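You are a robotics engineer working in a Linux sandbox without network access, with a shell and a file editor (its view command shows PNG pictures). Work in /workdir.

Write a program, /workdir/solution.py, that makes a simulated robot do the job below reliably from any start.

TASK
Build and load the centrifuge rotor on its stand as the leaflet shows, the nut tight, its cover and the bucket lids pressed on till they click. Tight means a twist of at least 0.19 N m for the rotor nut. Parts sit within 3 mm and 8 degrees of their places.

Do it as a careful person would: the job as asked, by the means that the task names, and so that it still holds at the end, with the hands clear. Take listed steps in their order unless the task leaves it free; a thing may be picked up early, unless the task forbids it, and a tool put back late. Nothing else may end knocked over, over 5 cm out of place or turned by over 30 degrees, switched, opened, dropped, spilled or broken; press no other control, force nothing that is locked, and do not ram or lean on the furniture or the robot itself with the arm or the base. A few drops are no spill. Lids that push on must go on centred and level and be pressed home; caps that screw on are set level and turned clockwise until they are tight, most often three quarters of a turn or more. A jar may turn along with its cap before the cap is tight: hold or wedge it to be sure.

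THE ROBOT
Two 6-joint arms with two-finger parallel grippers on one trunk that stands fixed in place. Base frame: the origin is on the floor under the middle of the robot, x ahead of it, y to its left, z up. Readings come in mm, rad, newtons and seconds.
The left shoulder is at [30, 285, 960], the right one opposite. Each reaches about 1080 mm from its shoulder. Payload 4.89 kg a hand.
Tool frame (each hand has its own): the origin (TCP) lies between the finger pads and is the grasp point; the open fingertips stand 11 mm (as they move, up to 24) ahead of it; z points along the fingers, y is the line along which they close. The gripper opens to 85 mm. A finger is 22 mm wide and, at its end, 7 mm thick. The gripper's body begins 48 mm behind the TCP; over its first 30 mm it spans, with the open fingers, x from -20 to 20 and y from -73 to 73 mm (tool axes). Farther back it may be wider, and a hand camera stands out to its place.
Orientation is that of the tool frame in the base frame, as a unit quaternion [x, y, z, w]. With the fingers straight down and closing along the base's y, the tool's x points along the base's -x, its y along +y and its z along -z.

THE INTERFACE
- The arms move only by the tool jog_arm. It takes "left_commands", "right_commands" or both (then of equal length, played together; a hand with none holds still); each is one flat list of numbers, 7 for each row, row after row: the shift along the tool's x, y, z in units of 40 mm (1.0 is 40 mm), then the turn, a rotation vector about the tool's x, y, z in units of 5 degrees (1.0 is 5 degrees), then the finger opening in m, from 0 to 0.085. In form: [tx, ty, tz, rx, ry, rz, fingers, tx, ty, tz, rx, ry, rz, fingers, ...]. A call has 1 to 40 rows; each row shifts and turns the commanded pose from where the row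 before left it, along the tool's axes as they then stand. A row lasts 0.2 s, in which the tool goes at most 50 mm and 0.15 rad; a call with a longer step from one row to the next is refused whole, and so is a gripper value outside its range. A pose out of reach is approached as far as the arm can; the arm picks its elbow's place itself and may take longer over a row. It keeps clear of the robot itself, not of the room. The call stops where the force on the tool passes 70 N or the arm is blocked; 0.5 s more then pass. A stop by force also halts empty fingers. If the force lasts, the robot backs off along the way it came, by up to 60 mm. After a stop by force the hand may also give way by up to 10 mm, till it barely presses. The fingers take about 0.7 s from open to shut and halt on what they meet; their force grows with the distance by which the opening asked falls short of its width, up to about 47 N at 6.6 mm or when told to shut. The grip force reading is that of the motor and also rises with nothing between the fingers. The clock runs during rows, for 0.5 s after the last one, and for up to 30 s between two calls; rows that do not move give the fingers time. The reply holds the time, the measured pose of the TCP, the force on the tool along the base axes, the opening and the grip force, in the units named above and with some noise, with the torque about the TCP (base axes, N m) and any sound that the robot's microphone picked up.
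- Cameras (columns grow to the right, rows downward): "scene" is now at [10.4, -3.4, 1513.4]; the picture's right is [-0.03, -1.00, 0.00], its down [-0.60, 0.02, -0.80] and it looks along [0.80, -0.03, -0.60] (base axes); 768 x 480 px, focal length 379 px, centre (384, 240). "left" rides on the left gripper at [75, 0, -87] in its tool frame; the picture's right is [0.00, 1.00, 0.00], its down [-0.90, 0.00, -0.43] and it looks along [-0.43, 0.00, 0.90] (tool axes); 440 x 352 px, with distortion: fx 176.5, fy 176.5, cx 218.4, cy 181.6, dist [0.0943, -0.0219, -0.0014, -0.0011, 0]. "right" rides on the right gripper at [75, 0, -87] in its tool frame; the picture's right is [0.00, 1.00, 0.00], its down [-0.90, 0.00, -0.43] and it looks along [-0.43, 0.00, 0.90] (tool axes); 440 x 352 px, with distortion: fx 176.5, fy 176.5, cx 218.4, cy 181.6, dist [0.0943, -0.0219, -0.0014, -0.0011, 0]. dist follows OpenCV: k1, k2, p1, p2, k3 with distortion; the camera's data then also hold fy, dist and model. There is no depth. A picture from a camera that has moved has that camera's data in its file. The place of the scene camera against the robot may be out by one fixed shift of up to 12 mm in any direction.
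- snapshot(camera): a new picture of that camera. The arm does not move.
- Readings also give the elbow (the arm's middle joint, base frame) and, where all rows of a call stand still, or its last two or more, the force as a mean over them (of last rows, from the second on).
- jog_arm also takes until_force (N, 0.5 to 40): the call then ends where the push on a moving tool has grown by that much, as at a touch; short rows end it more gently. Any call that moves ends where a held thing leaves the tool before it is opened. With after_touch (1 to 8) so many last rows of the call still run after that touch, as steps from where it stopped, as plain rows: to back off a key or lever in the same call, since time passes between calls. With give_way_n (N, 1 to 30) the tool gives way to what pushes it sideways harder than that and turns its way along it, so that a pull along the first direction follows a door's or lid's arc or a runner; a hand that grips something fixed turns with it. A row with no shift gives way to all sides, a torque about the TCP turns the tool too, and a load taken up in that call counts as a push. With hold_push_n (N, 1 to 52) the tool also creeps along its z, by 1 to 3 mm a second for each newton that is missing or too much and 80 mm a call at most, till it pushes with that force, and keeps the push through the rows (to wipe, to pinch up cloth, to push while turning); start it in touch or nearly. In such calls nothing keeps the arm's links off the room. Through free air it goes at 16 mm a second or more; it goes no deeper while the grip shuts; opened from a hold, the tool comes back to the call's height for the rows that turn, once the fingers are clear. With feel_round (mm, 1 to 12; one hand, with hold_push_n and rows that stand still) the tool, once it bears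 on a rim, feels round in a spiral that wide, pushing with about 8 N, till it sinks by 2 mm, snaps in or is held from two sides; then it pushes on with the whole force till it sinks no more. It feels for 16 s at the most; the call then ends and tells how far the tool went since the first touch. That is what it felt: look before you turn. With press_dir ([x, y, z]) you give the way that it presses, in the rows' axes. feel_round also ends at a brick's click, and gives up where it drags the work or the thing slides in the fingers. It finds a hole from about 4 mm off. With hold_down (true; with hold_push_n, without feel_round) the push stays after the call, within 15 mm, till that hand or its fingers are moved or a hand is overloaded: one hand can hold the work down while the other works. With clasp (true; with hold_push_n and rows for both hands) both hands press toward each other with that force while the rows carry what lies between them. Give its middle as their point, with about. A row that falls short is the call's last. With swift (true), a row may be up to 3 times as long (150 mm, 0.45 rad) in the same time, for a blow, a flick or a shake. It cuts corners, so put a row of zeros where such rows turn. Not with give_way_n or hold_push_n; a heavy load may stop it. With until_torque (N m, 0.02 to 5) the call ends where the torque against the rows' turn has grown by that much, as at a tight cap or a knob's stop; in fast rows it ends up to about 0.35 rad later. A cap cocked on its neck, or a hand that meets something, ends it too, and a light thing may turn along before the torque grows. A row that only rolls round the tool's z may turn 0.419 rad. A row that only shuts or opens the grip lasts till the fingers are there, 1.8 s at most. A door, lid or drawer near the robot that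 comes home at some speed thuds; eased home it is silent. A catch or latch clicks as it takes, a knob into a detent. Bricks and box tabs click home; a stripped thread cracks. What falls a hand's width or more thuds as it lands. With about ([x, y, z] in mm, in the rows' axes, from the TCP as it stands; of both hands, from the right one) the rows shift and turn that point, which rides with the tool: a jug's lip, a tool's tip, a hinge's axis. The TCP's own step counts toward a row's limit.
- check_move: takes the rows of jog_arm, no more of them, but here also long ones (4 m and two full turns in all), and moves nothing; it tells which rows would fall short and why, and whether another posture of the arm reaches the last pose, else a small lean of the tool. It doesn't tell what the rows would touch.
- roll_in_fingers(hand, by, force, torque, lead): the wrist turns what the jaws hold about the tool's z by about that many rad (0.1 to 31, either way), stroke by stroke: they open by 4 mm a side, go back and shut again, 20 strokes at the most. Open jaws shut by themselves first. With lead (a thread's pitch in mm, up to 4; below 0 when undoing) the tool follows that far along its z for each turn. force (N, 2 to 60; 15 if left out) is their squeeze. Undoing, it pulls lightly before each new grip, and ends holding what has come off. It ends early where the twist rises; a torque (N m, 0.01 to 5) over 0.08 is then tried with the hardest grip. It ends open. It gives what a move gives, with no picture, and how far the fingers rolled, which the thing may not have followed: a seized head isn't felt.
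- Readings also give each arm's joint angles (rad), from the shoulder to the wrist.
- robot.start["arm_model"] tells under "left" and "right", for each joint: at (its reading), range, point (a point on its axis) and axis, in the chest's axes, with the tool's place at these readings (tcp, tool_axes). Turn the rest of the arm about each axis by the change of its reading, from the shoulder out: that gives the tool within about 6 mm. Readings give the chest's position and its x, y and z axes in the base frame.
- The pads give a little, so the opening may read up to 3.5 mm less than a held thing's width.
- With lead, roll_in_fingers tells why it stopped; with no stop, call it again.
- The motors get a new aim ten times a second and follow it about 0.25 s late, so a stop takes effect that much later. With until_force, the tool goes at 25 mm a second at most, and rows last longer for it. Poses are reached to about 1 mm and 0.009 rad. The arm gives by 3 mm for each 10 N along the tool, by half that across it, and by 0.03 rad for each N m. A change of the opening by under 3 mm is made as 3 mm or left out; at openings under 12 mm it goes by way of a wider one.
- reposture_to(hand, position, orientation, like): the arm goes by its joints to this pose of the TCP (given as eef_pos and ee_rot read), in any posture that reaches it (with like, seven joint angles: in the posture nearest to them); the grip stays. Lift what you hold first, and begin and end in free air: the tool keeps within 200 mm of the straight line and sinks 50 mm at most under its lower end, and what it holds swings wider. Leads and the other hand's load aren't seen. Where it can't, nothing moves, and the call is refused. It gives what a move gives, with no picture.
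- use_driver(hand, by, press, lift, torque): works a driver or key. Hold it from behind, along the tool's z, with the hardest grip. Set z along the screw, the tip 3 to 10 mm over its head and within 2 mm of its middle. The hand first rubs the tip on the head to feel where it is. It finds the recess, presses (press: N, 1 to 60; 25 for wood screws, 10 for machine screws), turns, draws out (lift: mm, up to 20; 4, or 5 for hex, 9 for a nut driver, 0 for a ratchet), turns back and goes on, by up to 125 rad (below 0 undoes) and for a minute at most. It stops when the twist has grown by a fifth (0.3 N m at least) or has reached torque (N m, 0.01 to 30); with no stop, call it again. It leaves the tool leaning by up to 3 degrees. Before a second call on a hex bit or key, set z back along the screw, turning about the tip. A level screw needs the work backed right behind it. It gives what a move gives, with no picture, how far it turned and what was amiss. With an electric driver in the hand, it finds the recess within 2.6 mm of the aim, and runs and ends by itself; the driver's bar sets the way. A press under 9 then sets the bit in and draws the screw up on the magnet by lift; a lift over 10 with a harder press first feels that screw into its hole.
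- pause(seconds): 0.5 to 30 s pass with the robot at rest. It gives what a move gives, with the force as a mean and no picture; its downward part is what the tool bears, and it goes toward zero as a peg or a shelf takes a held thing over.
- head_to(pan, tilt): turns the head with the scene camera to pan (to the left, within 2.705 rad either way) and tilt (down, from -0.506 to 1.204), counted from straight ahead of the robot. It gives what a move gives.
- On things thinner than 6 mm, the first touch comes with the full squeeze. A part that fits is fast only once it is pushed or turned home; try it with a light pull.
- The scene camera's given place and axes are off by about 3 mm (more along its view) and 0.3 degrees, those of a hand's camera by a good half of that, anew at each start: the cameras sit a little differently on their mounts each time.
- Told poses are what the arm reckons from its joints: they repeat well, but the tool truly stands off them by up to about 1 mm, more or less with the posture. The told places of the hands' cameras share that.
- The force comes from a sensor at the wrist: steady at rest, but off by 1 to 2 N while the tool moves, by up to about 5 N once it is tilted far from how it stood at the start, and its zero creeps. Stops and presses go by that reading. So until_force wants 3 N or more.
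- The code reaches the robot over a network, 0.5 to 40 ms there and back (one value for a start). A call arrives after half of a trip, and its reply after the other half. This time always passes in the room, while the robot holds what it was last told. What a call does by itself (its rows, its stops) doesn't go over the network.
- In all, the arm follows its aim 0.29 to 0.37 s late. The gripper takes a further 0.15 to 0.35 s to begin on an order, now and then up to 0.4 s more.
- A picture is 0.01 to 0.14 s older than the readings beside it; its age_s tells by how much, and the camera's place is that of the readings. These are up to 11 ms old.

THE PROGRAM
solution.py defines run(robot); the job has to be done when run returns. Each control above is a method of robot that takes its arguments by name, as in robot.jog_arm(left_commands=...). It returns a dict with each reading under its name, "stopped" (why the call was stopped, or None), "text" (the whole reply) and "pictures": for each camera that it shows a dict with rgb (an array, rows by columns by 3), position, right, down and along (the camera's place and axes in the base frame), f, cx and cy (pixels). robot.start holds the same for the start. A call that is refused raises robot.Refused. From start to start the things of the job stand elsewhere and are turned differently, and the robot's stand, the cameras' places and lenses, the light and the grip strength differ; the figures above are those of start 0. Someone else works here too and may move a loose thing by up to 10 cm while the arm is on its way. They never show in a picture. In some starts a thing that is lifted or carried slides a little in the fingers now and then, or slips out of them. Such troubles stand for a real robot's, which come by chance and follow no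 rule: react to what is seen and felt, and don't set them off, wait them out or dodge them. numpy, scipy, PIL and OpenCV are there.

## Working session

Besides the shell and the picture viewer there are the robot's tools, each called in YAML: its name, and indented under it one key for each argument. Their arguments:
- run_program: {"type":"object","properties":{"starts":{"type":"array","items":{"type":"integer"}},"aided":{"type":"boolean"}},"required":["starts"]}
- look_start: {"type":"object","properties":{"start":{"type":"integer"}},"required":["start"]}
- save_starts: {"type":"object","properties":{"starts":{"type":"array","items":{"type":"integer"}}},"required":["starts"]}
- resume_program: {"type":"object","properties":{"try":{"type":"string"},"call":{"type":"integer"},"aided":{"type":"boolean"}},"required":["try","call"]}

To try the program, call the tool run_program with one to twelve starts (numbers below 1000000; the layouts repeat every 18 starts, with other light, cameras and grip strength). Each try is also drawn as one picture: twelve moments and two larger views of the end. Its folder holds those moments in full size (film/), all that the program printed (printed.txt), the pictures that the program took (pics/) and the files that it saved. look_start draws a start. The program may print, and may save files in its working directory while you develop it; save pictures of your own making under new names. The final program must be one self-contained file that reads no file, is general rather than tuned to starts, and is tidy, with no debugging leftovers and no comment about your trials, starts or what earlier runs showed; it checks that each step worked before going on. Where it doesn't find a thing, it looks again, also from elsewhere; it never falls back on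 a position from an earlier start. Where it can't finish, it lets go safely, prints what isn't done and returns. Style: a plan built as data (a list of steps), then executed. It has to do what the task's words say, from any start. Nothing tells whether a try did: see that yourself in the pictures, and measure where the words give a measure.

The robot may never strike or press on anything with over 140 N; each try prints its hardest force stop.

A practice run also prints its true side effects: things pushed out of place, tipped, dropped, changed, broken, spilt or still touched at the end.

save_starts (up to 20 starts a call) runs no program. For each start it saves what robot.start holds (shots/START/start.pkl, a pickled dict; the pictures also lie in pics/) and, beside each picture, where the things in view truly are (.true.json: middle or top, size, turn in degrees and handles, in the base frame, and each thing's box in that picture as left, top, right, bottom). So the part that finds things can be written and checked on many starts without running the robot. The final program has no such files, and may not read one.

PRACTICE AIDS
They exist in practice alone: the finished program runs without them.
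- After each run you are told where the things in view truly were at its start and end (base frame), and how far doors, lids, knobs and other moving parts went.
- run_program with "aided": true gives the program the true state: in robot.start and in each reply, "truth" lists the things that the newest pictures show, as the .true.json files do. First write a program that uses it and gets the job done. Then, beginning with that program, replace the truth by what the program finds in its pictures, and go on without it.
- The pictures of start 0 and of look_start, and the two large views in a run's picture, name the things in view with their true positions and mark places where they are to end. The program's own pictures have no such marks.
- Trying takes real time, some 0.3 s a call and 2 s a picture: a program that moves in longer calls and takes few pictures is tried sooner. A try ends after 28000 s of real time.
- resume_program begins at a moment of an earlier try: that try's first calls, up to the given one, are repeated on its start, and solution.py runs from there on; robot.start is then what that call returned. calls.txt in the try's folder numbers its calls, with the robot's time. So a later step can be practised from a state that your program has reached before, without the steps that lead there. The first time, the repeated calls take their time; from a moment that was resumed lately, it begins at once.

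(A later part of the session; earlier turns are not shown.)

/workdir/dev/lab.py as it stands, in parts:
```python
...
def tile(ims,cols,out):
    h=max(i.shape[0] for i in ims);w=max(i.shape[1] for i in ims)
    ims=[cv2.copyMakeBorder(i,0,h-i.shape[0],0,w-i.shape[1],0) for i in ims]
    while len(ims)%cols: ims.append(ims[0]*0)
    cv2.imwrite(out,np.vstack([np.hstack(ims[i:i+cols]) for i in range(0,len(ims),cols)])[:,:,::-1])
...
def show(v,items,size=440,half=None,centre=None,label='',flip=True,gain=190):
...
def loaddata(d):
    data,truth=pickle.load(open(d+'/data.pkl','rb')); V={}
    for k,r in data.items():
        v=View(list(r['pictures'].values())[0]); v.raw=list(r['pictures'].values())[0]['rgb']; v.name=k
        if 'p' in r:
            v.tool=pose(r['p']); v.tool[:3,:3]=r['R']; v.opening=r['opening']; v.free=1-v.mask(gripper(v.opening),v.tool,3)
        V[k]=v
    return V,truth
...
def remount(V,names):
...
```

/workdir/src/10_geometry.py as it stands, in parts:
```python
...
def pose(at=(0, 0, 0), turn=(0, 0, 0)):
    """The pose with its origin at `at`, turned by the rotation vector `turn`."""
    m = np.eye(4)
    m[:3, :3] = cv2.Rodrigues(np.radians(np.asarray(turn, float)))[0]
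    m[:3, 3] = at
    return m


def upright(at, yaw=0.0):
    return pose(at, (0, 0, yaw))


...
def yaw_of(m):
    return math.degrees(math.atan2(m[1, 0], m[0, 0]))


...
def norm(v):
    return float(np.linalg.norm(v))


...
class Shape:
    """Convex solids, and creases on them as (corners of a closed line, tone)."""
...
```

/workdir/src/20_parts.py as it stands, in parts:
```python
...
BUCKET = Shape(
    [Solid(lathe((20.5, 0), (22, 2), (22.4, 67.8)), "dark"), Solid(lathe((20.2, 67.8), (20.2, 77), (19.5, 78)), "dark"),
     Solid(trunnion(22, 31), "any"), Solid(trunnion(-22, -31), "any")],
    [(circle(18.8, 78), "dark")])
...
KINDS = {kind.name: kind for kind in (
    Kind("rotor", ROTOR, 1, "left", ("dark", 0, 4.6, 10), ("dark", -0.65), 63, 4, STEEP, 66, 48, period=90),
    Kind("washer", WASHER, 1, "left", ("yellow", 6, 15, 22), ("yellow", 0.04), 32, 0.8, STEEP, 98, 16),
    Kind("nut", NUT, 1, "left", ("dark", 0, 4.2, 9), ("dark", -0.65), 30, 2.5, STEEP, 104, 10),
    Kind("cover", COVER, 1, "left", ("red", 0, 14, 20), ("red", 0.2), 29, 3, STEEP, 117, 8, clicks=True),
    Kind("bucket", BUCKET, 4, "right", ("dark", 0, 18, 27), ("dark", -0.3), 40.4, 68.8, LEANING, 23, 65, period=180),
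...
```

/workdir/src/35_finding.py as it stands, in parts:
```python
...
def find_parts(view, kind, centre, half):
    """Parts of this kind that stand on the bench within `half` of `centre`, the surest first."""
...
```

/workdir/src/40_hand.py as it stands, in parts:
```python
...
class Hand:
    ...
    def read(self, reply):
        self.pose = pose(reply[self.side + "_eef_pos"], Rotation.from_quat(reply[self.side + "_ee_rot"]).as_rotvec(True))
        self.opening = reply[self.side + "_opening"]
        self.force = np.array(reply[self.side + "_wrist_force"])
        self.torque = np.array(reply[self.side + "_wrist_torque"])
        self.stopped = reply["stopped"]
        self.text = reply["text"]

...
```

```bash
cd /workdir && cat src/30_vision.py src/35_finding.py src/40_hand.py
```

```text
# -------------------------------------------------------------------- vision

TONES = {
    "dark": (-0.36, -0.40, -0.24),
    "light": (0.36, 0.40, 0.24),
    "yellow": (0.5, 0.4, -0.9),
    "red": (1.0, -0.7, -0.3),
    "green": (-1.0, 1.0, 0.0),
    "blue": (-1.2, 0.0, 1.2),
}


class View:
    """A picture, white-balanced on the bench, with its camera's lens and pose."""

    def __init__(self, picture):
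        rgb = np.asarray(picture["rgb"], np.float32)
        level = rgb.mean(-1)
        plain = (level >= np.percentile(level, 60)) & (np.ptp(rgb, axis=-1) <= 0.25 * level)
        self.rgb = rgb / np.median(rgb[plain] if plain.any() else rgb.reshape(-1, 3), axis=0).clip(20)
        self.smooth = cv2.GaussianBlur(self.rgb, (0, 0), 0.7)
        u, _, vt = np.linalg.svd(np.array([picture[k] for k in ("right", "down", "along")], float).T)
        self.told = pose(picture["position"])
        self.told[:3, :3] = u @ vt
        self.pose = self.told
        self.focal = np.array([picture["f"], picture.get("fy", picture["f"])], float)
        self.centre = np.array([picture["cx"], picture["cy"]], float)
        self.dist = np.array(picture.get("dist", np.zeros(5)), float)
        self.size = np.array(rgb.shape[1::-1])
        self.free = np.ones(rgb.shape[:2], np.uint8)

    @property
    def eye(self):
        return self.pose[:3, 3]

    def bend(self, xy):
        k1, k2, p1, p2, k3 = self.dist
        x, y = xy[..., 0], xy[..., 1]
        r2 = x * x + y * y
        rc = np.minimum(r2, 3.0)
        gain = 1 + rc * (k1 + rc * (k2 + rc * k3))
        return np.stack([x * gain + 2 * p1 * x * y + p2 * (rc + 2 * np.minimum(x * x, 3)),
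                         y * gain + 2 * p2 * x * y + p1 * (rc + 2 * np.minimum(y * y, 3))], -1)

    def pixels(self, local):
        """Pixels of points that are given in the camera's frame."""
        return self.bend(local[..., :2] / np.maximum(local[..., 2:], 1.0)) * self.focal + self.centre

    def project(self, points):
        return self.pixels(apply(inverse(self.pose), points))

    def on_level(self, pixels, z):
        """Where the sight lines through these pixels meet the height z."""
        goal = (np.asarray(pixels, float) - self.centre) / self.focal
        xy = goal.copy()
        for _ in range(12):
            xy += 0.9 * (goal - self.bend(xy))
        ray = np.concatenate([xy, np.ones_like(xy[..., :1])], -1) @ self.pose[:3, :3].T
        return self.eye + ray * (z - self.eye[2]) / np.minimum(ray[..., 2:], -1e-3)

    def shows(self, pixels, border=2):
        inside = ((pixels >= border) & (pixels <= self.size - 1 - border)).all(-1)
        at = np.clip(np.rint(pixels), 0, self.size - 1).astype(int)
        return inside & (self.free[at[..., 1], at[..., 0]] > 0)

    def colours(self, pixels, image=None):
        image = self.smooth if image is None else image
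        where = [pixels[..., 1], pixels[..., 0]]
        return np.stack([map_coordinates(image[..., c], where, order=1, mode="nearest") for c in range(3)], -1)

    def outline(self, local):
        """Indices of the corners on a convex body's outline, clockwise in the picture."""
        flat = local[:, :2] / np.maximum(local[:, 2:], 1.0)
        return cv2.convexHull(flat.astype(np.float32), returnPoints=False)[:, 0]

    def mask(self, shape, at, grow=0):
        """The pixels that a shape covers."""
        out = np.zeros_like(self.free)
        for solid in shape.solids:
            local = apply(inverse(self.pose) @ at, solid.corners)
            if (local[:, 2] > 5).all():
                polygon = np.rint(self.pixels(subdivide(local[self.outline(local)])).clip(-2000, 2000) * 8)
                cv2.fillPoly(out, [polygon.astype(np.int32)], 1, shift=3)
        kernel = cv2.getStructuringElement(cv2.MORPH_ELLIPSE, (2 * abs(grow) + 1,) * 2)
        return (cv2.dilate if grow > 0 else cv2.erode)(out, kernel)


def edge_points(view, shape, at, spacing=2.0):
    """Visible points on a shape's edges: their places in the shape, pixels, normals and tones."""
    to_camera = inverse(view.pose) @ at
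    eye = inverse(to_camera)[:3, 3]
    lines = [(s.corners[view.outline(apply(to_camera, s.corners))], s.tone, k)
             for k, s in enumerate(shape.solids) if s.tone]
    lines += [(corners[::-1] if eye[2] > corners[0, 2] else corners, tone, -1) for corners, tone in shape.creases]
    found = []
    for corners, tone, owner in lines:
        ring = np.vstack([subdivide(corners), corners[:1]])
        run = np.r_[0, np.cumsum(np.linalg.norm(np.diff(view.pixels(apply(to_camera, ring)), axis=0), axis=1))]
        marks = (np.arange(spacing / 2, min(run[-1], 4000), spacing) + np.array([[0], [-1.5], [1.5]])) % max(run[-1], 1)
        points = np.stack([np.interp(marks, run, ring[:, c]) for c in range(3)], -1)
        found.append((points, np.tile([*TONES.get(tone, (0, 0, 0)), owner], (1, marks.shape[1], 1))))
    points, tags = (np.concatenate(column, axis=1) for column in zip(*found))
    local = apply(to_camera, points)
    pixels = view.pixels(local)
    tangent = pixels[2] - pixels[1]
    length = np.linalg.norm(tangent, axis=1)
    normals = tangent[:, ::-1] * [1, -1] / length.clip(1e-6)[:, None]
    points, pixels, tones, owners = points[0], pixels[0], tags[0, :, :3], tags[0, :, 3]
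    keep = view.shows(pixels) & (local[0, :, 2] > 10) & (length > 2.5)
    for k, solid in enumerate(shape.solids):
        for rival, grow, reach in ((owners < 0, -0.3, 1.0), ((owners >= 0) & (owners != k), 0.3, np.inf)):
            test = keep & rival
            if test.any():
                keep[test] = ~solid.crosses(eye, points[test], grow, reach)
    return points[keep], pixels[keep], normals[keep], tones[keep]


def find_edges(view, pixels, normals, tones, span):
    """For each point, how far out along its normal the nearest clear edge lies, and its strength."""
    step = 0.5
    offsets = np.arange(-span - 1.5, span + 1.51, step)
    line = pixels[:, None] + offsets[None, :, None] * normals[:, None]
    side = normals[:, None, ::-1] * [1, -1]
    profile = sum(view.colours(line + k * side) for k in (-1, 0, 1)) / 3
    fall = (profile[:, :-4] - profile[:, 4:]) / 2
    plain = ~tones.any(-1)
    strength = np.where(plain[:, None], np.linalg.norm(fall, axis=-1) / 1.7, (fall * tones[:, None]).sum(-1))
    before, here, after = strength[:, :-2], strength[:, 1:-1], strength[:, 2:]
    offsets = offsets[3:-3]
    peaks = np.where((here >= before) & (here > after), here, 0) * view.shows(line[:, 3:-3], 1)
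    best = np.argmax(peaks * np.exp(-(offsets / span) ** 2), axis=1)
    pick = np.arange(len(best)), best
    bow = np.minimum(before[pick] - 2 * here[pick] + after[pick], -1e-6)
    return offsets[best] + step * np.clip((before[pick] - after[pick]) / (2 * bow), -1, 1), peaks[pick].clip(0)


@dataclass
class Fit:
    """Fitted values, the share of edge points that bear them out, and how many points there were."""
    values: np.ndarray
    support: float
    count: int
    scatter: float


def fit_edges(layout, spread, spans=(6, 3, 2, 1.5), start=None):
    """Fits the values for which shapes lie on the edges in their pictures.

    layout(values) lists (view, camera pose, shape, shape's pose); `spread` is how far from zero
    each value is expected to lie.
    """
    spread = np.asarray(spread, float)
    values = np.zeros(len(spread)) if start is None else np.array(start, float)
    for span in spans:
        seen = []
        for view, camera, shape, at in layout(values):
            view.pose = camera
            points, pixels, normals, tones = edge_points(view, shape, at)
            offsets, strength = find_edges(view, pixels, normals, tones, span)
            seen.append((points, normals, pixels + offsets[:, None] * normals, strength))
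        strength = np.concatenate([s[3] for s in seen])
        if len(strength) < 8:
            return Fit(values, 0.0, len(strength), math.inf)
        trust = np.clip((strength - 0.008) / 0.04, 0, 1)

        def misses(v):
            return np.concatenate([((view.pixels(apply(inverse(camera) @ at, points)) - goal) * normals).sum(-1)
                                   for (view, camera, _, at), (points, normals, goal, _) in zip(layout(v), seen)])

        miss = misses(values)
        slope = np.stack([(misses(values + 0.01 * e) - miss) / 0.01 for e in np.eye(len(values))], -1)
        change = np.zeros(len(values))
        for width in np.geomspace(span / 2, max(0.35, span / 6), 6):
            weight = trust / (1 + ((miss + slope @ change) / width) ** 2) ** 2 / 0.5 ** 2
            normal = slope.T @ (slope * weight[:, None]) + np.diag(spread ** -2)
            change = -np.linalg.solve(normal, slope.T @ (weight * miss) + values / spread ** 2)
        values = values + change
        miss = miss + slope @ change
    good = (np.abs(miss) < 0.9) & (strength > 0.015)
    return Fit(values, float(good.mean()), len(good), float(np.sqrt(np.mean(miss[good] ** 2))) if good.any() else math.inf)


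def best_shift(view, shape, at, shifts):
    """Of these shifts of a shape, the one that lays its edges on the strongest edges in the picture."""
    points, _, normals, tones = edge_points(view, shape, at, 3.0)
    if not len(points):
        return shifts[0] * 0, 0.0
    pixels = view.project(apply(at, points)[None] + shifts[:, None])
    fall = (view.colours(pixels - normals) - view.colours(pixels + normals)) / 2
    strength = np.where(tones.any(-1), (fall * tones).sum(-1), np.linalg.norm(fall, axis=-1) / 1.7)
    scores = (np.tanh(strength / 0.06) * view.shows(pixels)).mean(-1)
    return shifts[np.argmax(scores)], float(scores.max())


def grid(*spans):
    """All shifts on a grid, from one (half width, step) for each axis."""
    axes = [np.arange(-half, half + step / 2, step) for half, step in spans]
    return np.stack(np.meshgrid(*axes, indexing="ij"), -1).reshape(-1, len(axes))


def from_above(view, centre, half, scale):
    """The picture laid out on the level plane through `centre`: colours, what is seen, and places."""
    steps = np.arange(-half, half + scale / 2, scale)
    places = centre + np.stack(np.meshgrid(steps, steps, [0.0], indexing="ij"), -1)[:, :, 0]
    local = apply(inverse(view.pose), places)
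    pixels = view.pixels(local)
    seen = view.shows(pixels, 1) & (local[..., 2] > 20)
    maps = pixels.astype(np.float32)
    return cv2.remap(view.smooth, maps[..., 0], maps[..., 1], cv2.INTER_LINEAR), seen, places


def spots(view, mark, centre, half, most=8):
    """Places where a round mark stands out from the ring around it, the clearest first."""
    tone, inner, outer, around = mark
    scale = max(1.0, outer / 8)
    colours, seen, places = from_above(view, centre, half, scale)
    channel = (colours @ np.float32(TONES[tone])) * seen
    n = math.ceil(around / scale)
    radius = np.hypot(*np.mgrid[-n:n + 1, -n:n + 1]) * scale
    means = []
    for kernel in ((radius >= inner) & (radius < outer), (radius > outer + 1) & (radius <= around)):
        kernel = np.float32(kernel) / kernel.sum()
        share = cv2.filter2D(np.float32(seen), -1, kernel, borderType=cv2.BORDER_CONSTANT)
        means.append(np.where(share > 0.6, cv2.filter2D(channel, -1, kernel) / share.clip(0.1), np.nan))
    contrast = np.nan_to_num(means[0] - means[1]).astype(np.float32)
    peaks = (contrast >= cv2.dilate(contrast, np.ones((2 * n + 1,) * 2))) & (contrast > 0.04)
    return places[peaks][np.argsort(-contrast[peaks])[:most]]


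# ------------------------------------------------------------ finding things

@dataclass
class Sighting:
    pose: np.ndarray
    support: float
    count: int


def fit_standing(view, kind, guess):
    """Fits a part that stands upright near the guessed pose."""
    def place(v):
        return shifted(guess, v[:3]) @ pose(turn=(0, 0, v[3]))

    fit = fit_edges(lambda v: [(view, view.pose, kind.shape, place(v))], [8, 8, 0.4, 10 if kind.period else 1e-3],
                    (3, 2, 1.5))
    return Sighting(place(fit.values), fit.support, fit.count)


def has_colour(view, kind, at):
    _, inner, outer, _ = kind.mark
    tone, least = kind.colour
    pixels = view.project(apply(at, circle((inner + outer) / 2, kind.height, 24)))
    pixels = pixels[view.shows(pixels, 1)]
    return len(pixels) >= 10 and np.median(view.colours(pixels) @ TONES[tone]) > least


def best_yaw(view, kind, at):
    """The turn about the upright at which a rotor's arms or a bucket's pins fit the picture."""
    shape = PINS if kind.shape is BUCKET else kind.shape
    still = np.zeros((1, 3))
    yaws = np.arange(0, kind.period, 2.0 if kind.shape is ROTOR else 3.0)
    return max(yaws, key=lambda yaw: best_shift(view, shape, upright(at, yaw), still)[1])


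def find_parts(view, kind, centre, half):
    """Parts of this kind that stand on the bench within `half` of `centre`, the surest first."""
    found = []
    for top in spots(view, kind.mark, centre + UP * (kind.raised + kind.height), half, kind.count + 4):
        guess = upright(top - UP * kind.height)
        if not has_colour(view, kind, guess):
            continue
        if kind.shape is not ROTOR:
            guess = shifted(guess, best_shift(view, kind.shape, guess, grid((8, 1), (8, 1), (0, 1)))[0])
        if kind.period:
            guess = upright(guess[:3, 3], best_yaw(view, kind, guess[:3, 3]))
        sighting = fit_standing(view, kind, guess)
        if sighting.count >= 12 and has_colour(view, kind, sighting.pose):
            found.append(sighting)
    return sorted(found, key=lambda s: -s.support)


# ---------------------------------------------------------------------- arms

FINGERS_DOWN = pose(turn=(0, 180, 0))
CAMERA_IN_TOOL = np.array([75.0, 0.0, -87.0])
OPEN = 85.0


def tool_pose(at, heading, lean):
    """Fingers down and leaning toward `heading`, closing along a level line."""
    return upright(at, heading) @ pose(turn=(0, -lean, 0)) @ FINGERS_DOWN


def viewpoint(target, distance, heading, lean, off_axis=10.0):
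    """The tool pose whose camera sees the target, `off_axis` degrees further from the fingers."""
    tool = tool_pose((0, 0, 0), heading, lean)
    a = math.radians(25.4 - off_axis)
    return shifted(tool, target - apply(tool, CAMERA_IN_TOOL + distance * np.array([-math.sin(a), 0, math.cos(a)])))


def between(a, b, step, turn):
    """Poses from a (left out) to b along a straight line."""
    shift, rotation = b[:3, 3] - a[:3, 3], turn_between(a, b)
    n = max(1, math.ceil(norm(shift) / step), math.ceil(norm(rotation) / turn))
    return [shifted(a, shift * k / n) @ pose(turn=rotation * k / n) for k in range(1, n + 1)]


class Hand:
    """One arm with its gripper and camera. Every move is reckoned from the measured pose."""

    def __init__(self, robot, side):
        self.robot, self.side = robot, side
        self.sign = 1 if side == "left" else -1
        self.shoulder = np.add(robot.start["chest position"], robot.start["arm_model"][side]["point"][0])
        self.read(robot.start)
        self.mount = inverse(self.pose) @ View(robot.start["pictures"][side]).pose
        self.asked = min(self.opening, OPEN)

    def read(self, reply):
        self.pose = pose(reply[self.side + "_eef_pos"], Rotation.from_quat(reply[self.side + "_ee_rot"]).as_rotvec(True))
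        self.opening = reply[self.side + "_opening"]
        self.force = np.array(reply[self.side + "_wrist_force"])
        self.torque = np.array(reply[self.side + "_wrist_torque"])
        self.stopped = reply["stopped"]
        self.text = reply["text"]

    @property
    def place(self):
        return self.pose[:3, 3]

    def slack(self, tool):
        """What the arm has to spare at this pose: mm of stretch, or degrees of its nearest joint limit."""
        mirror = np.array([1, self.sign, 1])
        x, z = tool[:3, 0] * mirror, tool[:3, 2] * mirror
        wrist = (tool[:3, 3] - self.shoulder) * mirror - 242 * z
        out = math.sqrt(max(wrist[0] ** 2 + wrist[1] ** 2 - 134 ** 2, 1.0))
        unpan = pose(turn=(0, 0, -math.degrees(math.atan2(wrist[1], wrist[0]) + math.atan2(134, out))))[:3, :3]
        x, z = unpan @ x, unpan @ z
        bend, pitch = math.degrees(math.acos(np.clip(-z[1], -1, 1))), math.atan2(-z[0], -z[2])
        stretch = math.hypot(out - 100 * math.cos(pitch), wrist[2] + 100 * math.sin(pitch))
        x = (pose(turn=(-bend, 0, 0)) @ pose(turn=(0, -math.degrees(pitch), 0)))[:3, :3] @ x
        roll = math.degrees(math.atan2(x[2], -x[0]))
        return min(816.5 - stretch, stretch - 300, 170 - abs(roll), 70 - abs(bend - 90))

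    def jog(self, poses, still=2, **options):
        """One row to each pose, then rows at rest. Tells whether all of them ran."""
        rows, last = [], self.pose
        for tool in list(poses) + [None] * still:
            tool = last if tool is None else tool
            rows.append([*(inverse(last) @ tool)[:3, 3] / 40, *turn_between(last, tool) / 5, self.asked / 1000])
            last = tool
        for first in range(0, len(rows), 40):
            flat = [float(v) for row in rows[first:first + 40] for v in row]
            self.read(self.robot.jog_arm(**{self.side + "_commands": flat}, **options))
            if self.stopped:
                return False
        return True

    def move(self, *waypoints, step=35.0, turn=6.0, still=2, **options):
        poses = [self.pose]
        for waypoint in waypoints:
            poses += between(poses[-1], waypoint, step, turn)
        return self.jog(poses[1:], still, **options)

    def trim(self, goal, within=0.25):
        """Takes out what the arm is left off its goal after a move through free air."""
        for _ in range(3):
            if norm(goal[:3, 3] - self.place) < within and norm(turn_between(self.pose, goal)) < within:
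                break
            self.move(goal, step=5)

    def set_fingers(self, opening):
        self.asked = float(np.clip(opening, 0, OPEN))
        self.jog([], still=1)

    def look(self):
        view = View(self.robot.snapshot(camera=self.side)["pictures"][self.side])
        view.pose = self.pose @ self.mount
        view.tool, view.opening = self.pose, self.opening
        view.free = 1 - view.mask(gripper(self.opening), self.pose, 3)
        return view
```

```bash
cd /workdir && cat dev/lab.py dev/collect.py tmp/det.py dev/mont.py
```

```text
import glob,pickle,sys
exec(''.join(open(f).read() for f in sorted(glob.glob('/workdir/src/*.py'))),globals())
np.set_printoptions(suppress=True,precision=2,linewidth=170)
def tile(ims,cols,out):
    h=max(i.shape[0] for i in ims);w=max(i.shape[1] for i in ims)
    ims=[cv2.copyMakeBorder(i,0,h-i.shape[0],0,w-i.shape[1],0) for i in ims]
    while len(ims)%cols: ims.append(ims[0]*0)
    cv2.imwrite(out,np.vstack([np.hstack(ims[i:i+cols]) for i in range(0,len(ims),cols)])[:,:,::-1])
def loadv(f):
    r=pickle.load(open(f,'rb')); v=View(list(r['pictures'].values())[0]); v.r=r
    if 'p' in r:
        v.tool=pose(r['p']); v.tool[:3,:3]=r['R']; v.opening=r['opening']
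        if 'gripper' in globals(): v.free=1-v.mask(gripper(v.opening),v.tool,3)
    return v
def show(v,items,size=440,half=None,centre=None,label='',flip=True,gain=190):
    pts=[edge_points(v,s,a) for s,a in items]
    allp=np.vstack([p[1] for p in pts]) if pts else np.zeros((0,2))
    if centre is None: centre=(allp.min(0)+allp.max(0))/2 if len(allp) else v.centre
    if half is None: half=np.ptp(allp,axis=0).max()/2+8 if len(allp) else 200
    sc=size/2/half*(-1 if flip else 1)
    M=np.array([[sc,0,size/2-centre[0]*sc],[0,sc,size/2-centre[1]*sc]])
    src=v.rgb*gain; src=src+(1-v.free[...,None])*np.array([30,0,30])
    im=cv2.warpAffine(src.clip(0,255).astype(np.uint8),M,(size,size),flags=cv2.INTER_CUBIC)
    for P,px,n,t in pts:
        if not len(px): continue
        o,s=find_edges(v,px,n,t,1.5)
        for q,oo,ss in zip(px,o,s):
            cv2.circle(im,tuple(np.rint((M[:,:2]@q+M[:,2])*4).astype(int)),4,(0,255,0) if abs(oo)<.9 and ss>.015 else (255,0,0),-1,shift=2)
    cv2.putText(im,label,(4,14),0,0.45,(255,255,0),1)
    return im
def dimfit(make,d0,views,place,spread,spans=(2,1.5,1.5,1.5),start=None,dspread=2.0,verbose=True):
    """coordinate-free dims fit: make(dims)->Shape; place(x)->[(view,cam,at)]"""
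    d=np.array(d0,float); x=np.zeros(len(spread)) if start is None else np.array(start,float); spread=np.array(spread,float)
    for span in spans:
        S=make(d); Sd=[make(d+0.1*e) for e in np.eye(len(d))]
        rows=[];ms=[];ws=[]
        L=place(x); Lx=[place(x+0.01*e) for e in np.eye(len(x))]
        for i,(v,cam,at) in enumerate(L):
            v.pose=cam; P,px,n,t=edge_points(v,S,at,1.0)
            if not len(P): continue
            o,s=find_edges(v,px,n,t,span)
            J=[((v.pixels(apply(inverse(l[i][1])@l[i][2],P))-px)*n).sum(-1)/.01 for l in Lx]
            for S2 in Sd:
                P2,px2,n2,t2=edge_points(v,S2,at,0.5)
                dd=np.linalg.norm(P[:,None]-P2[None],axis=-1); k=dd.argmin(1)
                J.append(np.where(dd.min(1)<1.5,((px2[k]-px)*(n+n2[k])/2).sum(-1),0).clip(-.4,.4)/.1)
            rows.append(np.stack(J,-1));ms.append(-o);ws.append(np.clip((s-.008)/.04,0,1))
        J=np.vstack(rows);m=np.concatenate(ms);w0=np.concatenate(ws); ch=np.zeros(J.shape[1])
        pr=np.r_[spread,np.full(len(d),dspread)]
        for _ in range(6):
            w=w0/(1+((m+J@ch)/.6)**2)**2/.25
            ch=-np.linalg.solve(J.T@(J*w[:,None])+np.diag(pr**-2),J.T@(w*m)+np.r_[x,d-d0]/pr**2)
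        x=x+ch[:len(x)];d=d+ch[len(x):]; r=m+J@ch; g=(abs(r)<.9)&(w0>.2)
    if verbose: print('dims',d,'x',x,'sup %.2f rms %.2f'%(g.mean(),np.sqrt((r[g]**2).mean())))
    return d,x
def fingercal(views,rot=(0,0,0)):
    keep=[v.free for v in views]
    for v in views: v.free=np.zeros_like(v.free); v.free[200:252]=1
    f=fit_edges(lambda x:[(v,v.told@pose(x,rot),FINGERTIPS,v.tool) for v in views],[3,3,3],(6,4,3,2,1.5))
    for v,k in zip(views,keep): v.free=k
    return pose(f.values,rot),f
def loaddata(d):
    data,truth=pickle.load(open(d+'/data.pkl','rb')); V={}
    for k,r in data.items():
        v=View(list(r['pictures'].values())[0]); v.raw=list(r['pictures'].values())[0]['rgb']; v.name=k
        if 'p' in r:
            v.tool=pose(r['p']); v.tool[:3,:3]=r['R']; v.opening=r['opening']; v.free=1-v.mask(gripper(v.opening),v.tool,3)
        V[k]=v
    return V,truth
NAMES={'rotor':'centrifuge rotor','washer':'clamp washer','nut':'rotor nut','cover':'nut cover','bucket':'rotor bucket','sleeve':'tube sleeve','tube':'crude oil tube','lid':'bucket lid'}
def remount(V,names):
    v=V[names[0]]; m0=inverse(v.tool)@v.told
    import copy
    w=copy.copy(v); w.free=np.zeros_like(v.free); w.free[200:252]=1; w.pose=m0
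    sh,_=best_shift(w,FINGERTIPS,np.eye(4),grid((6,.75),(6,.75),(6,1.5)))
    m0=shifted(m0,-sh)
    f=fit_edges(lambda x:[(w,shifted(m0,x),FINGERTIPS,np.eye(4))],[3,3,3],(3,2,1.5))
    for k in names: V[k].pose=V[k].tool@shifted(m0,f.values)
    return f

import pickle
np.set_printoptions(suppress=True,precision=2,linewidth=170)
def run(robot):
    L,R=Hand(robot,'left'),Hand(robot,'right')
    data={}; truth={}
    def snap(h,name):
        r=robot.snapshot(camera=h.side if h else 'scene')
        data[name]=dict(pictures=dict(r['pictures']),truth=r.get('truth'))
        if h: data[name].update(p=h.place,R=h.pose[:3,:3],opening=h.opening)
        for t in r.get('truth',[]): truth[(t['name'],tuple(t['centre']))]=t
    park={h:tool_pose([450,450*h.sign,1250],0,0) for h in (L,R)}
    for h in (L,R): h.move(park[h])
    robot.head_to(pan=0,tilt=0.6); snap(None,'scene')
    S=np.array([822,48,900.])
    def visit(h,name,T):
        if h.slack(T)<4: print(name,'unreachable',h.slack(T)); return
        z=max(h.place[2],T[2,3],1075)
        h.move(shifted(h.pose,UP*(z-h.place[2])),shifted(T,UP*(z-T[2,3])),T,still=3); snap(h,name)
    def hover(h,kind,k,top,lean):
        ts=[t for key,t in sorted(truth.items()) if t['name']==kind]
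        if len(ts)<=k: return
        t=ts[k]; c=np.array(t['centre']); c[2]=t['foot_top_z'][1]
        hd=np.degrees(np.arctan2(*(c-h.shoulder)[1::-1]))
        visit(h,'hover_'+kind.replace(' ','_')+str(k),tool_pose(c+UP*top,hd,lean))
    for k,(hd,ln) in enumerate([(-25,15),(-65,25),(10,30)]): visit(L,'calL%d'%k,viewpoint(S+UP*50,210,hd,ln,5))
    visit(L,'survL0',tool_pose([770,300,1130],0,5)); visit(L,'survL1',tool_pose([700,80,1100],0,0))
    hover(L,'centrifuge rotor',0,50,8); hover(L,'clamp washer',0,50,0); hover(L,'rotor nut',0,45,0); hover(L,'nut cover',0,45,0); hover(L,'crude oil tube',1,45,25)
    L.move(shifted(L.pose,UP*50),park[L])
    for k,(hd,ln) in enumerate([(30,20),(65,28),(0,32)]): visit(R,'calR%d'%k,viewpoint(S+UP*50,210,hd,ln,5))
    visit(R,'survR0',tool_pose([860,-250,1160],5,15)); visit(R,'survR1',tool_pose([740,-230,1160],0,0))
    hover(R,'rotor bucket',0,45,28); hover(R,'rotor bucket',3,45,30); hover(R,'tube sleeve',1,45,28); hover(R,'bucket lid',1,45,28)
    pickle.dump((data,list(truth.values())),open('data.pkl','wb'))
import sys,copy,time; sys.path.insert(0,'dev')
from lab import *
import collections
T=collections.defaultdict(list);F=collections.defaultdict(list)
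for d in sys.argv[1:]:
    V,truth=loaddata(d)
    Ln=[k for k in V if 'L' in k or any(n in k for n in('centri','washer','nut','oil'))]; Rn=[k for k in V if k not in Ln and k!='scene']
    print(d,remount(V,['survL0']+Ln).support,remount(V,['survR0']+Rn).support)
    for k,v in V.items():
        if not k.startswith(('surv','hover')): continue
        for n,kind in KINDS.items():
            if k.startswith('hover') and NAMES[n].replace(' ','_') not in k: continue
            t0=time.time()
            c=v.tool[:3,3]*[1,1,0]+[0,0,900]
            for s in find_parts(v,kind,c,330 if k.startswith('surv') else 40):
                ts=[t for t in truth if t['name']==NAMES[n]]
                t=min(ts,key=lambda t:norm(s.pose[:2,3]-t['centre'][:2])); e=s.pose[:2,3]-t['centre'][:2]
                if norm(e)<8:
                    ye=wrap(yaw_of(s.pose)-t['yaw'],kind.period) if kind.period else 0
                    T[n,k[:4]].append((s.support,norm(e),abs(ye),s.count))
                    if k[0]=='h': print('  ',k,e,round(ye,1),round(s.support,2),s.count,round(time.time()-t0,2))
                else: F[n,k[:4]].append((round(s.support,2),s.count,d[-7:],k,s.pose[:2,3].round()))
for key in sorted(T):
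    a=np.array(T[key]); print(key,len(a),'support',np.percentile(a[:,0],[0,10,50]),'err',np.percentile(a[:,1],[50,100]),'yaw',np.percentile(a[:,2],[50,90,100]),'n',a[:,3].min(),'false',len(F[key]),sorted(F[key],key=lambda f:-f[0])[:2])
import sys,pickle,cv2,numpy as np
def load(f):
    r=pickle.load(open(f,'rb'))
    p=list(r['pictures'].values())[0] if 'pictures' in r else r
    return p
def mont(files,out,cols=2,sc=2,flip=False):
    ims=[]
    for f in files:
        im=(load(f)['rgb'][:,:,::-1] if f.endswith('pkl') else cv2.imread(f))
        if flip: im=im[::-1,::-1]
        im=cv2.resize(im,None,fx=sc,fy=sc,interpolation=cv2.INTER_CUBIC).copy()
        cv2.putText(im,f.split('/')[-1],(5,15),0,0.5,(0,255,255),1)
        ims.append(im)
    h=max(i.shape[0] for i in ims);w=max(i.shape[1] for i in ims)
    ims=[cv2.copyMakeBorder(i,0,h-i.shape[0],0,w-i.shape[1],0) for i in ims]
    while len(ims)%cols: ims.append(ims[0]*0)
    cv2.imwrite(out,np.vstack([np.hstack(ims[i:i+cols]) for i in range(0,len(ims),cols)]))
if __name__=='__main__':
    mont(sys.argv[5:],sys.argv[1],int(sys.argv[2]),float(sys.argv[3]),sys.argv[4]=='1')
```

View /workdir/start0/pics/000_scene.png

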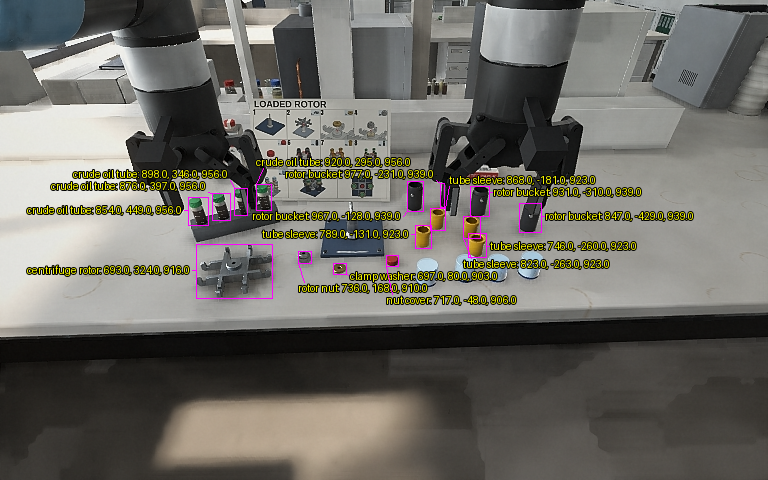

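```bash
cd /workdir && ls runs/006_start7 runs/006_start7/pics shots/0 shots/0/pics runs/004_start0 runs/005_start0 && cat shots/0/pics/*scene*.true.json | head -c 2500
```

```text
runs/004_start0:
L00.pkl
L01.pkl
L02.pkl
L03.pkl
L04.pkl
L05.pkl
L06.pkl
L07.pkl
L08.pkl
L09.pkl
L10.pkl
L11.pkl
L12.pkl
L13.pkl
L14.pkl
L15.pkl
R00.pkl
R01.pkl
R02.pkl
R03.pkl
R04.pkl
calls.txt
film
film.png
pics
printed.txt
scene.pkl
solution.py

runs/005_start0:
P00.pkl
P01.pkl
P02.pkl
P03.pkl
P04.pkl
P05.pkl
P06.pkl
R00.pkl
R01.pkl
R02.pkl
R03.pkl
R04.pkl
R05.pkl
R06.pkl
R07.pkl
S00.pkl
S01.pkl
S02.pkl
S03.pkl
S04.pkl
S05.pkl
S06.pkl
S07.pkl
calls.txt
film
film.png
pics
printed.txt
solution.py

runs/006_start7:
calls.txt
data.pkl
film
film.png
pics
printed.txt
solution.py

runs/006_start7/pics:
000_left.json
000_left.png
000_right.json
000_right.png
000_scene.json
000_scene.png
005_scene.json
005_scene.png
008_left.json
008_left.png
010_left.json
010_left.png
013_left.json
013_left.png
015_left.json
015_left.png
018_left.json
018_left.png
020_left.json
020_left.png
023_left.json
023_left.png
025_left.json
025_left.png
028_left.json
028_left.png
030_left.json
030_left.png
034_right.json
034_right.png
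037_right.json
037_right.png
039_right.json
039_right.png
042_right.json
042_right.png
044_right.json
044_right.png
047_right.json
047_right.png
049_right.json
049_right.png
052_right.json
052_right.png

shots/0:
pics
start.pkl

shots/0/pics:
000_left.json
000_left.png
000_left.true.json
000_right.json
000_right.png
000_right.true.json
000_scene.json
000_scene.png
000_scene.true.json
{"time_s": 0.0, "things": [{"name": "centrifuge rotor", "centre": [693.0, 324.0, 916.0], "size": [164.0, 164.0, 32.0], "yaw": -81.0, "tilt": 0, "foot_top_z": [900.0, 932.0], "box": [196, 244, 272, 298]}, {"name": "clamp washer", "centre": [697.0, 80.0, 903.0], "size": [32.0, 32.0, 6.0], "yaw": -97.0, "tilt": 0, "foot_top_z": [900.0, 906.0], "box": [333, 263, 346, 274]}, {"name": "rotor bucket", "centre": [967.0, -128.0, 939.0], "size": [45.0, 62.0, 78.0], "yaw": -112.0, "tilt": 0, "foot_top_z": [900.0, 978.0], "box": [407, 181, 423, 211]}, {"name": "tube sleeve", "centre": [868.0, -181.0, 923.0], "size": [41.0, 41.0, 47.0], "yaw": -119.0, "tilt": 0, "foot_top_z": [900.0, 947.0], "box": [430, 208, 445, 230]}, {"name": "crude oil tube", "centre": [854.0, 449.0, 956.0], "size": [30.0, 30.0, 105.0], "yaw": -67.0, "tilt": 0, "foot_top_z": [904.0, 1009.0], "box": [188, 197, 208, 225]}, {"name": "rotor bucket", "centre": [977.0, -231.0, 939.0], "size": [45.0, 62.0, 78.0], "yaw": -100.0, "tilt": 0, "foot_top_z": [900.0, 978.0], "box": [440, 183, 444, 207]}, {"name": "tube sleeve", "centre": [789.0, -131.0, 923.0], "size": [41.0, 41.0, 47.0], "yaw": -98.0, "tilt": 0, "foot_top_z": [900.0, 947.0], "box": [415, 225, 431, 248]}, {"name": "crude oil tube", "centre": [876.0, 397.0, 956.0], "size": [30.0, 30.0, 105.0], "yaw": -67.0, "tilt": 0, "foot_top_z": [904.0, 1009.0], "box": [212, 193, 230, 220]}, {"name":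 "rotor bucket", "centre": [931.0, -310.0, 939.0], "size": [45.0, 62.0, 78.0], "yaw": -95.0, "tilt": 0, "foot_top_z": [900.0, 978.0], "box": [470, 186, 489, 216]}, {"name": "tube sleeve", "centre": [823.0, -263.0, 923.0], "size": [41.0, 41.0, 47.0], "yaw": -91.0, "tilt": 0, "foot_top_z": [900.0, 947.0], "box": [463, 216, 480, 238]}, {"name": "crude oil tube", "centre": [898.0, 346.0, 956.0], "size": [30.0, 30.0, 105.0], "yaw": -67.0, "tilt": 0, "foot_top_z": [904.0, 1009.0], "box": [234, 188, 247, 215]}, {"name": "rotor bucket", "centre": [847.0, -429.0, 939.0], "size": [45.0, 62.0, 78.0], "yaw": -113.0, "tilt": 0, "foot_top_z": [900.0, 978.0], "box": [519, 203, 541, 232]}, {"name": "tube sleeve", "centre": [746.0, -260.0, 923.0], "size": [41.0, 41.0, 47.0], "yaw": -100.0, "tilt": 0, "foot_top_z": [900.0, 947.0], "box": [468, 233, 486, 257]}, {"name": "crude oil tube", "centre": [920.0, 295.0, 956.0], "size": [30.0, 30.0, 105.0], "yaw": -67.0, "tilt": 0, "foot_top_z": [904.0, 1009.0], "box": [256, 184, 271, 210]}, {"name": "rotor nut", "centre": [736.0, 168.0, 910
```

```bash
cd /workdir && python3 - <<'E'
import re
s=open('tmp/det.py').read()
s=s.replace("                t=min(ts,","                if not ts: F[n,k[:4]].append((round(s.support,2),s.count,d[-7:],k,s.pose[:2,3].round())); continue\n                t=min(ts,")
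s=s.replace("for key in sorted(T):","for key in sorted(F):\n    if key not in T: print(key,sorted(F[key],key=lambda f:-f[0]))\nfor key in sorted(T):")
open('tmp/det.py','w').write(s)
E
time python3 tmp/det.py runs/006_start*
```

```text
runs/006_start13 0.9836065573770492 0.9203539823008849
   hover_centrifuge_rotor0 [ 0.58 -0.34] 0.0 0.73 479 0.58
   hover_clamp_washer0 [0.43 0.42] 0 0.88 56 0.01
   hover_rotor_nut0 [-0.47  0.13] 0 0.84 99 0.03
   hover_nut_cover0 [-0.4   0.32] 0 0.89 55 0.01
   hover_crude_oil_tube1 [-1.81  0.23] 0 1.0 71 0.02
   hover_crude_oil_tube1 [-2.47  1.11] 0 1.0 63 0.03
   hover_rotor_bucket0 [0.38 0.34] 43.6 0.79 182 0.14
   hover_rotor_bucket3 [-0.21  0.16] 14.4 0.82 185 0.14
   hover_tube_sleeve1 [1.3  0.86] 0 0.83 95 0.02
runs/006_start2 0.9396551724137931 0.853448275862069
   hover_centrifuge_rotor0 [ 0.62 -0.29] 0.3 0.8 480 0.68
   hover_clamp_washer0 [1.47 0.09] 0 0.98 56 0.01
   hover_rotor_nut0 [ 0.52 -0.72] 0 0.8 97 0.02
   hover_nut_cover0 [ 0.86 -0.54] 0 0.95 55 0.01
   hover_crude_oil_tube1 [0.08 0.58] 0 1.0 69 0.01
   hover_rotor_bucket0 [0.2 0.3] 37.8 0.79 185 0.12
   hover_rotor_bucket3 [0.39 0.24] 47.7 0.93 187 0.12
   hover_tube_sleeve1 [-0.27  0.18] 0 0.97 98 0.01
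runs/006_start7 0.9658119658119658 0.9661016949152542
   hover_centrifuge_rotor0 [ 0.71 -1.12] -0.4 0.75 476 0.8
   hover_clamp_washer0 [-0.02 -1.13] 0 1.0 56 0.01
   hover_rotor_nut0 [-0.68 -0.77] 0 0.76 98 0.03
   hover_nut_cover0 [-0.01 -0.9 ] 0 0.89 55 0.01
   hover_crude_oil_tube1 [-0.91 -0.07] 0 1.0 70 0.03
   hover_crude_oil_tube1 [-1.68 -0.89] 0 1.0 65 0.03
   hover_rotor_bucket0 [-0.38 -0.57] 82.7 0.63 188 0.18
   hover_rotor_bucket3 [-0.68  0.41] 41.0 0.8 190 0.06
   hover_tube_sleeve1 [-0.7  -0.46] 0 0.95 99 0.03
('lid', 'surv') [(0.95, 154, '_start7', 'survR1', array([ 609., -385.])), (0.94, 152, 'start13', 'survR1', array([597., -96.])), (0.92, 147, '_start7', 'survR1', array([ 594., -115.])), (0.91, 192, 'start13', 'survL1', array([596., -95.])), (0.91, 99, '_start2', 'survR1', array([ 696., -193.])), (0.88, 158, 'start13', 'survL1', array([ 673., -148.])), (0.86, 194, '_start7', 'survL1', array([ 593., -115.])), (0.85, 124, 'start13', 'survR1', array([ 647., -343.])), (0.85, 110, 'start13', 'survR1', array([ 674., -149.])), (0.83, 106, 'start13', 'survR1', array([ 667., -238.])), (0.83, 112, '_start2', 'survR1', array([700., -79.])), (0.8, 139, '_start2', 'survR1', array([ 631., -383.])), (0.8, 129, '_start2', 'survR1', array([ 613., -234.])), (0.8, 131, '_start7', 'survR1', array([ 625., -295.])), (0.8, 122, '_start7', 'survR1', array([ 634., -204.])), (0.77, 132, '_start2', 'survL1', array([701., -79.])), (0.51, 79, '_start7', 'survL0', array([965., 383.])), (0.48, 61, '_start7', 'survL0', array([957.,  39.])), (0.42, 76, 'start13', 'survL0', array([1006.,  218.])), (0.41, 79, 'start13', 'survL0', array([953., 351.])), (0.41, 80, '_start2', 'survL0', array([936., 300.])), (0.4, 132, 'start13', 'survR0', array([861.,  58.])), (0.39, 119, '_start2', 'survR0',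 array([860.,  58.])), (0.37, 81, '_start2', 'survL0', array([949., 235.])), (0.36, 77, 'start13', 'survL0', array([979., 284.])), (0.36, 81, '_start7', 'survL0', array([932., 317.])), (0.36, 117, '_start7', 'survR0', array([861.,  57.])), (0.35, 85, '_start7', 'survL0', array([900., 253.])), (0.34, 116, '_start7', 'survL0', array([849.,  35.])), (0.33, 116, 'start13', 'survL0', array([850.,  38.])), (0.33, 84, '_start2', 'survL0', array([922., 379.])), (0.33, 116, '_start2', 'survL0', array([849.,  35.])), (0.32, 95, 'start13', 'survL1', array([837.,   9.])), (0.3, 109, '_start7', 'survL1', array([ 633., -161.])), (0.29, 93, 'start13', 'survL1', array([837.,  86.])), (0.29, 97, 'start13', 'survR1', array([850.,  65.])), (0.29, 156, '_start2', 'survL1', array([ 685., -153.])), (0.28, 93, '_start2', 'survL1', array([838.,  85.])), (0.24, 107, 'start13', 'survL1', array([746.,  10.])), (0.23, 132, '_start2', 'survL0', array([798.,  35.])), (0.23, 125, '_start2', 'survL0', array([756., 152.])), (0.23, 123, '_start2', 'survR0', array([859., -36.])), (0.23, 131, '_start7', 'survL0', array([799.,  35.])), (0.22, 102, 'start13', 'survL0', array([848., 132.])), (0.21, 102, '_start2', 'survL0', array([850., 132.])), (0.2, 132, 'start13', 'survL0', array([798.,  37.])), (0.2, 104, 'start13', 'survL1', array([746., 100.])), (0.2, 102, '_start7', 'survL0', array([850., 129.])), (0.19, 123, '_start7', 'survR0', array([860., -37.])), (0.18, 185, '_start7', 'survR0', array([767., -36.])), (0.17, 130, 'start13', 'survL0', array([757., 135.])), (0.17, 120, 'start13', 'survR0', array([862., -38.])), (0.17, 129, '_start7', 'survL0', array([757., 133.])), (0.16, 179, 'start13', 'survR0', array([767., -40.]))]
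('bucket', 'hove') 6 support [0.63 0.71 0.79] err [0.48 0.8 ] yaw [42.3  65.18 82.65] n 182.0 false 6 [(0.16, 221, '_start2', 'hover_rotor_bucket0', array([ 829., -241.])), (0.16, 217, '_start7', 'hover_rotor_bucket0', array([ 837., -306.]))]
('bucket', 'surv') 24 support [0.6  0.66 0.81] err [1.08 3.33] yaw [32.72 58.05 86.43] n 50.0 false 11 [(0.47, 62, '_start7', 'survL0', array([903., 398.])), (0.4, 89, 'start13', 'survL0', array([911., 247.]))]
('cover', 'hove') 3 support [0.89 0.89 0.89] err [0.9  1.01] yaw [0. 0. 0.] n 55.0 false 0 []
('cover', 'surv') 6 support [0.54 0.56 0.61] err [0.91 1.47] yaw [0. 0. 0.] n 35.0 false 23 [(0.76, 33, '_start2', 'survL0', array([754., 166.])), (0.76, 17, '_start2', 'survR0', array([1144., -324.]))]
('nut', 'hove') 3 support [0.76 0.76 0.8 ] err [0.89 1.03] yaw [0. 0. 0.] n 97.0 false 2 [(0.21, 86, 'start13', 'hover_rotor_nut0', array([736., -99.])), (0.19, 85, '_start7', 'hover_rotor_nut0', array([728., -11.]))]
('nut', 'surv') 4 support [0.63 0.64 0.71] err [1.57 3.49] yaw [0. 0. 0.] n 57.0 false 8 [(0.51, 39, 'start13', 'survL0', array([995., -37.])), (0.49, 51, '_start7', 'survL0', array([859., -21.]))]
('rotor', 'hove') 3 support [0.73 0.74 0.75] err [0.69 1.32] yaw [0.31 0.41 0.43] n 476.0 false 7 [(0.17, 589, '_start2', 'hover_centrifuge_rotor0', array([656., 261.])), (0.16, 443, 'start13', 'hover_centrifuge_rotor0', array([695., 233.]))]
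('rotor', 'surv') 4 support [0.75 0.78 0.86] err [0.57 1.02] yaw [0.21 0.55 0.62] n 329.0 false 10 [(0.38, 112, 'start13', 'survL0', array([1004.,  -26.])), (0.26, 218, 'start13', 'survL0', array([863., -31.]))]
('sleeve', 'hove') 3 support [0.83 0.86 0.95] err [0.84 1.56] yaw [0. 0. 0.] n 95.0 false 1 [(0.17, 82, '_start7', 'hover_tube_sleeve1', array([ 774., -219.]))]
('sleeve', 'surv') 22 support [0.68 0.72 0.93] err [1.02 1.91] yaw [0. 0. 0.] n 35.0 false 2 [(0.23, 60, 'start13', 'survL1', array([ 724., -200.])), (0.2, 74, '_start7', 'survL1', array([ 725., -188.]))]
('tube', 'hove') 5 support [1. 1. 1.] err [1.82 2.71] yaw [0. 0. 0.] n 63.0 false 0 []
('tube', 'surv') 9 support [1. 1. 1.] err [1.17 2.2 ] yaw [0. 0. 0.] n 34.0 false 18 [(0.56, 75, '_start2', 'survL1', array([ 673., -102.])), (0.51, 61, '_start2', 'survR1', array([ 641., -356.]))]
('washer', 'hove') 3 support [0.88 0.9  0.98] err [1.13 1.48] yaw [0. 0. 0.] n 56.0 false 0 []
('washer', 'surv') 5 support [0.56 0.57 0.72] err [1.58 2.26] yaw [0. 0. 0.] n 29.0 false 37 [(0.88, 17, '_start2', 'survR0', array([1147., -325.])), (0.75, 28, 'start13', 'survR1', array([ 762., -426.]))]
real	0m16.811s
user	0m16.561s
sys	0m0.313s
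```

```bash
cd /workdir && cat > tmp/t.py <<'E'
import sys; sys.path.insert(0,'dev')
from lab import *
ims=[]
for d in sorted(glob.glob('runs/006_start*')):
    V,truth=loaddata(d)
    Ln=[k for k in V if 'L' in k or any(n in k for n in('centri','washer','nut','oil'))]; Rn=[k for k in V if k not in Ln and k!='scene']
    remount(V,['survR0']+Rn)
    for k in ('hover_rotor_bucket0','hover_rotor_bucket3'):
        v=V[k]; c=v.tool[:3,3]*[1,1,0]+[0,0,900]
        s=find_parts(v,KINDS['bucket'],c,40)[0]
        t=min([t for t in truth if t['name']=='rotor bucket'],key=lambda t:norm(s.pose[:2,3]-t['centre'][:2]))
        ims.append(show(v,[(Shape(BUCKET.solids[:2]+BUCKET.solids[2:]),upright(s.pose[:3,3],t['yaw']))],size=400,half=75,label=str(t['yaw'])+' '+str(round(yaw_of(s.pose))),gain=230))
tile(ims,3,'tmp/a.png')
E
python3 tmp/t.py
```

```text
(no output)
```

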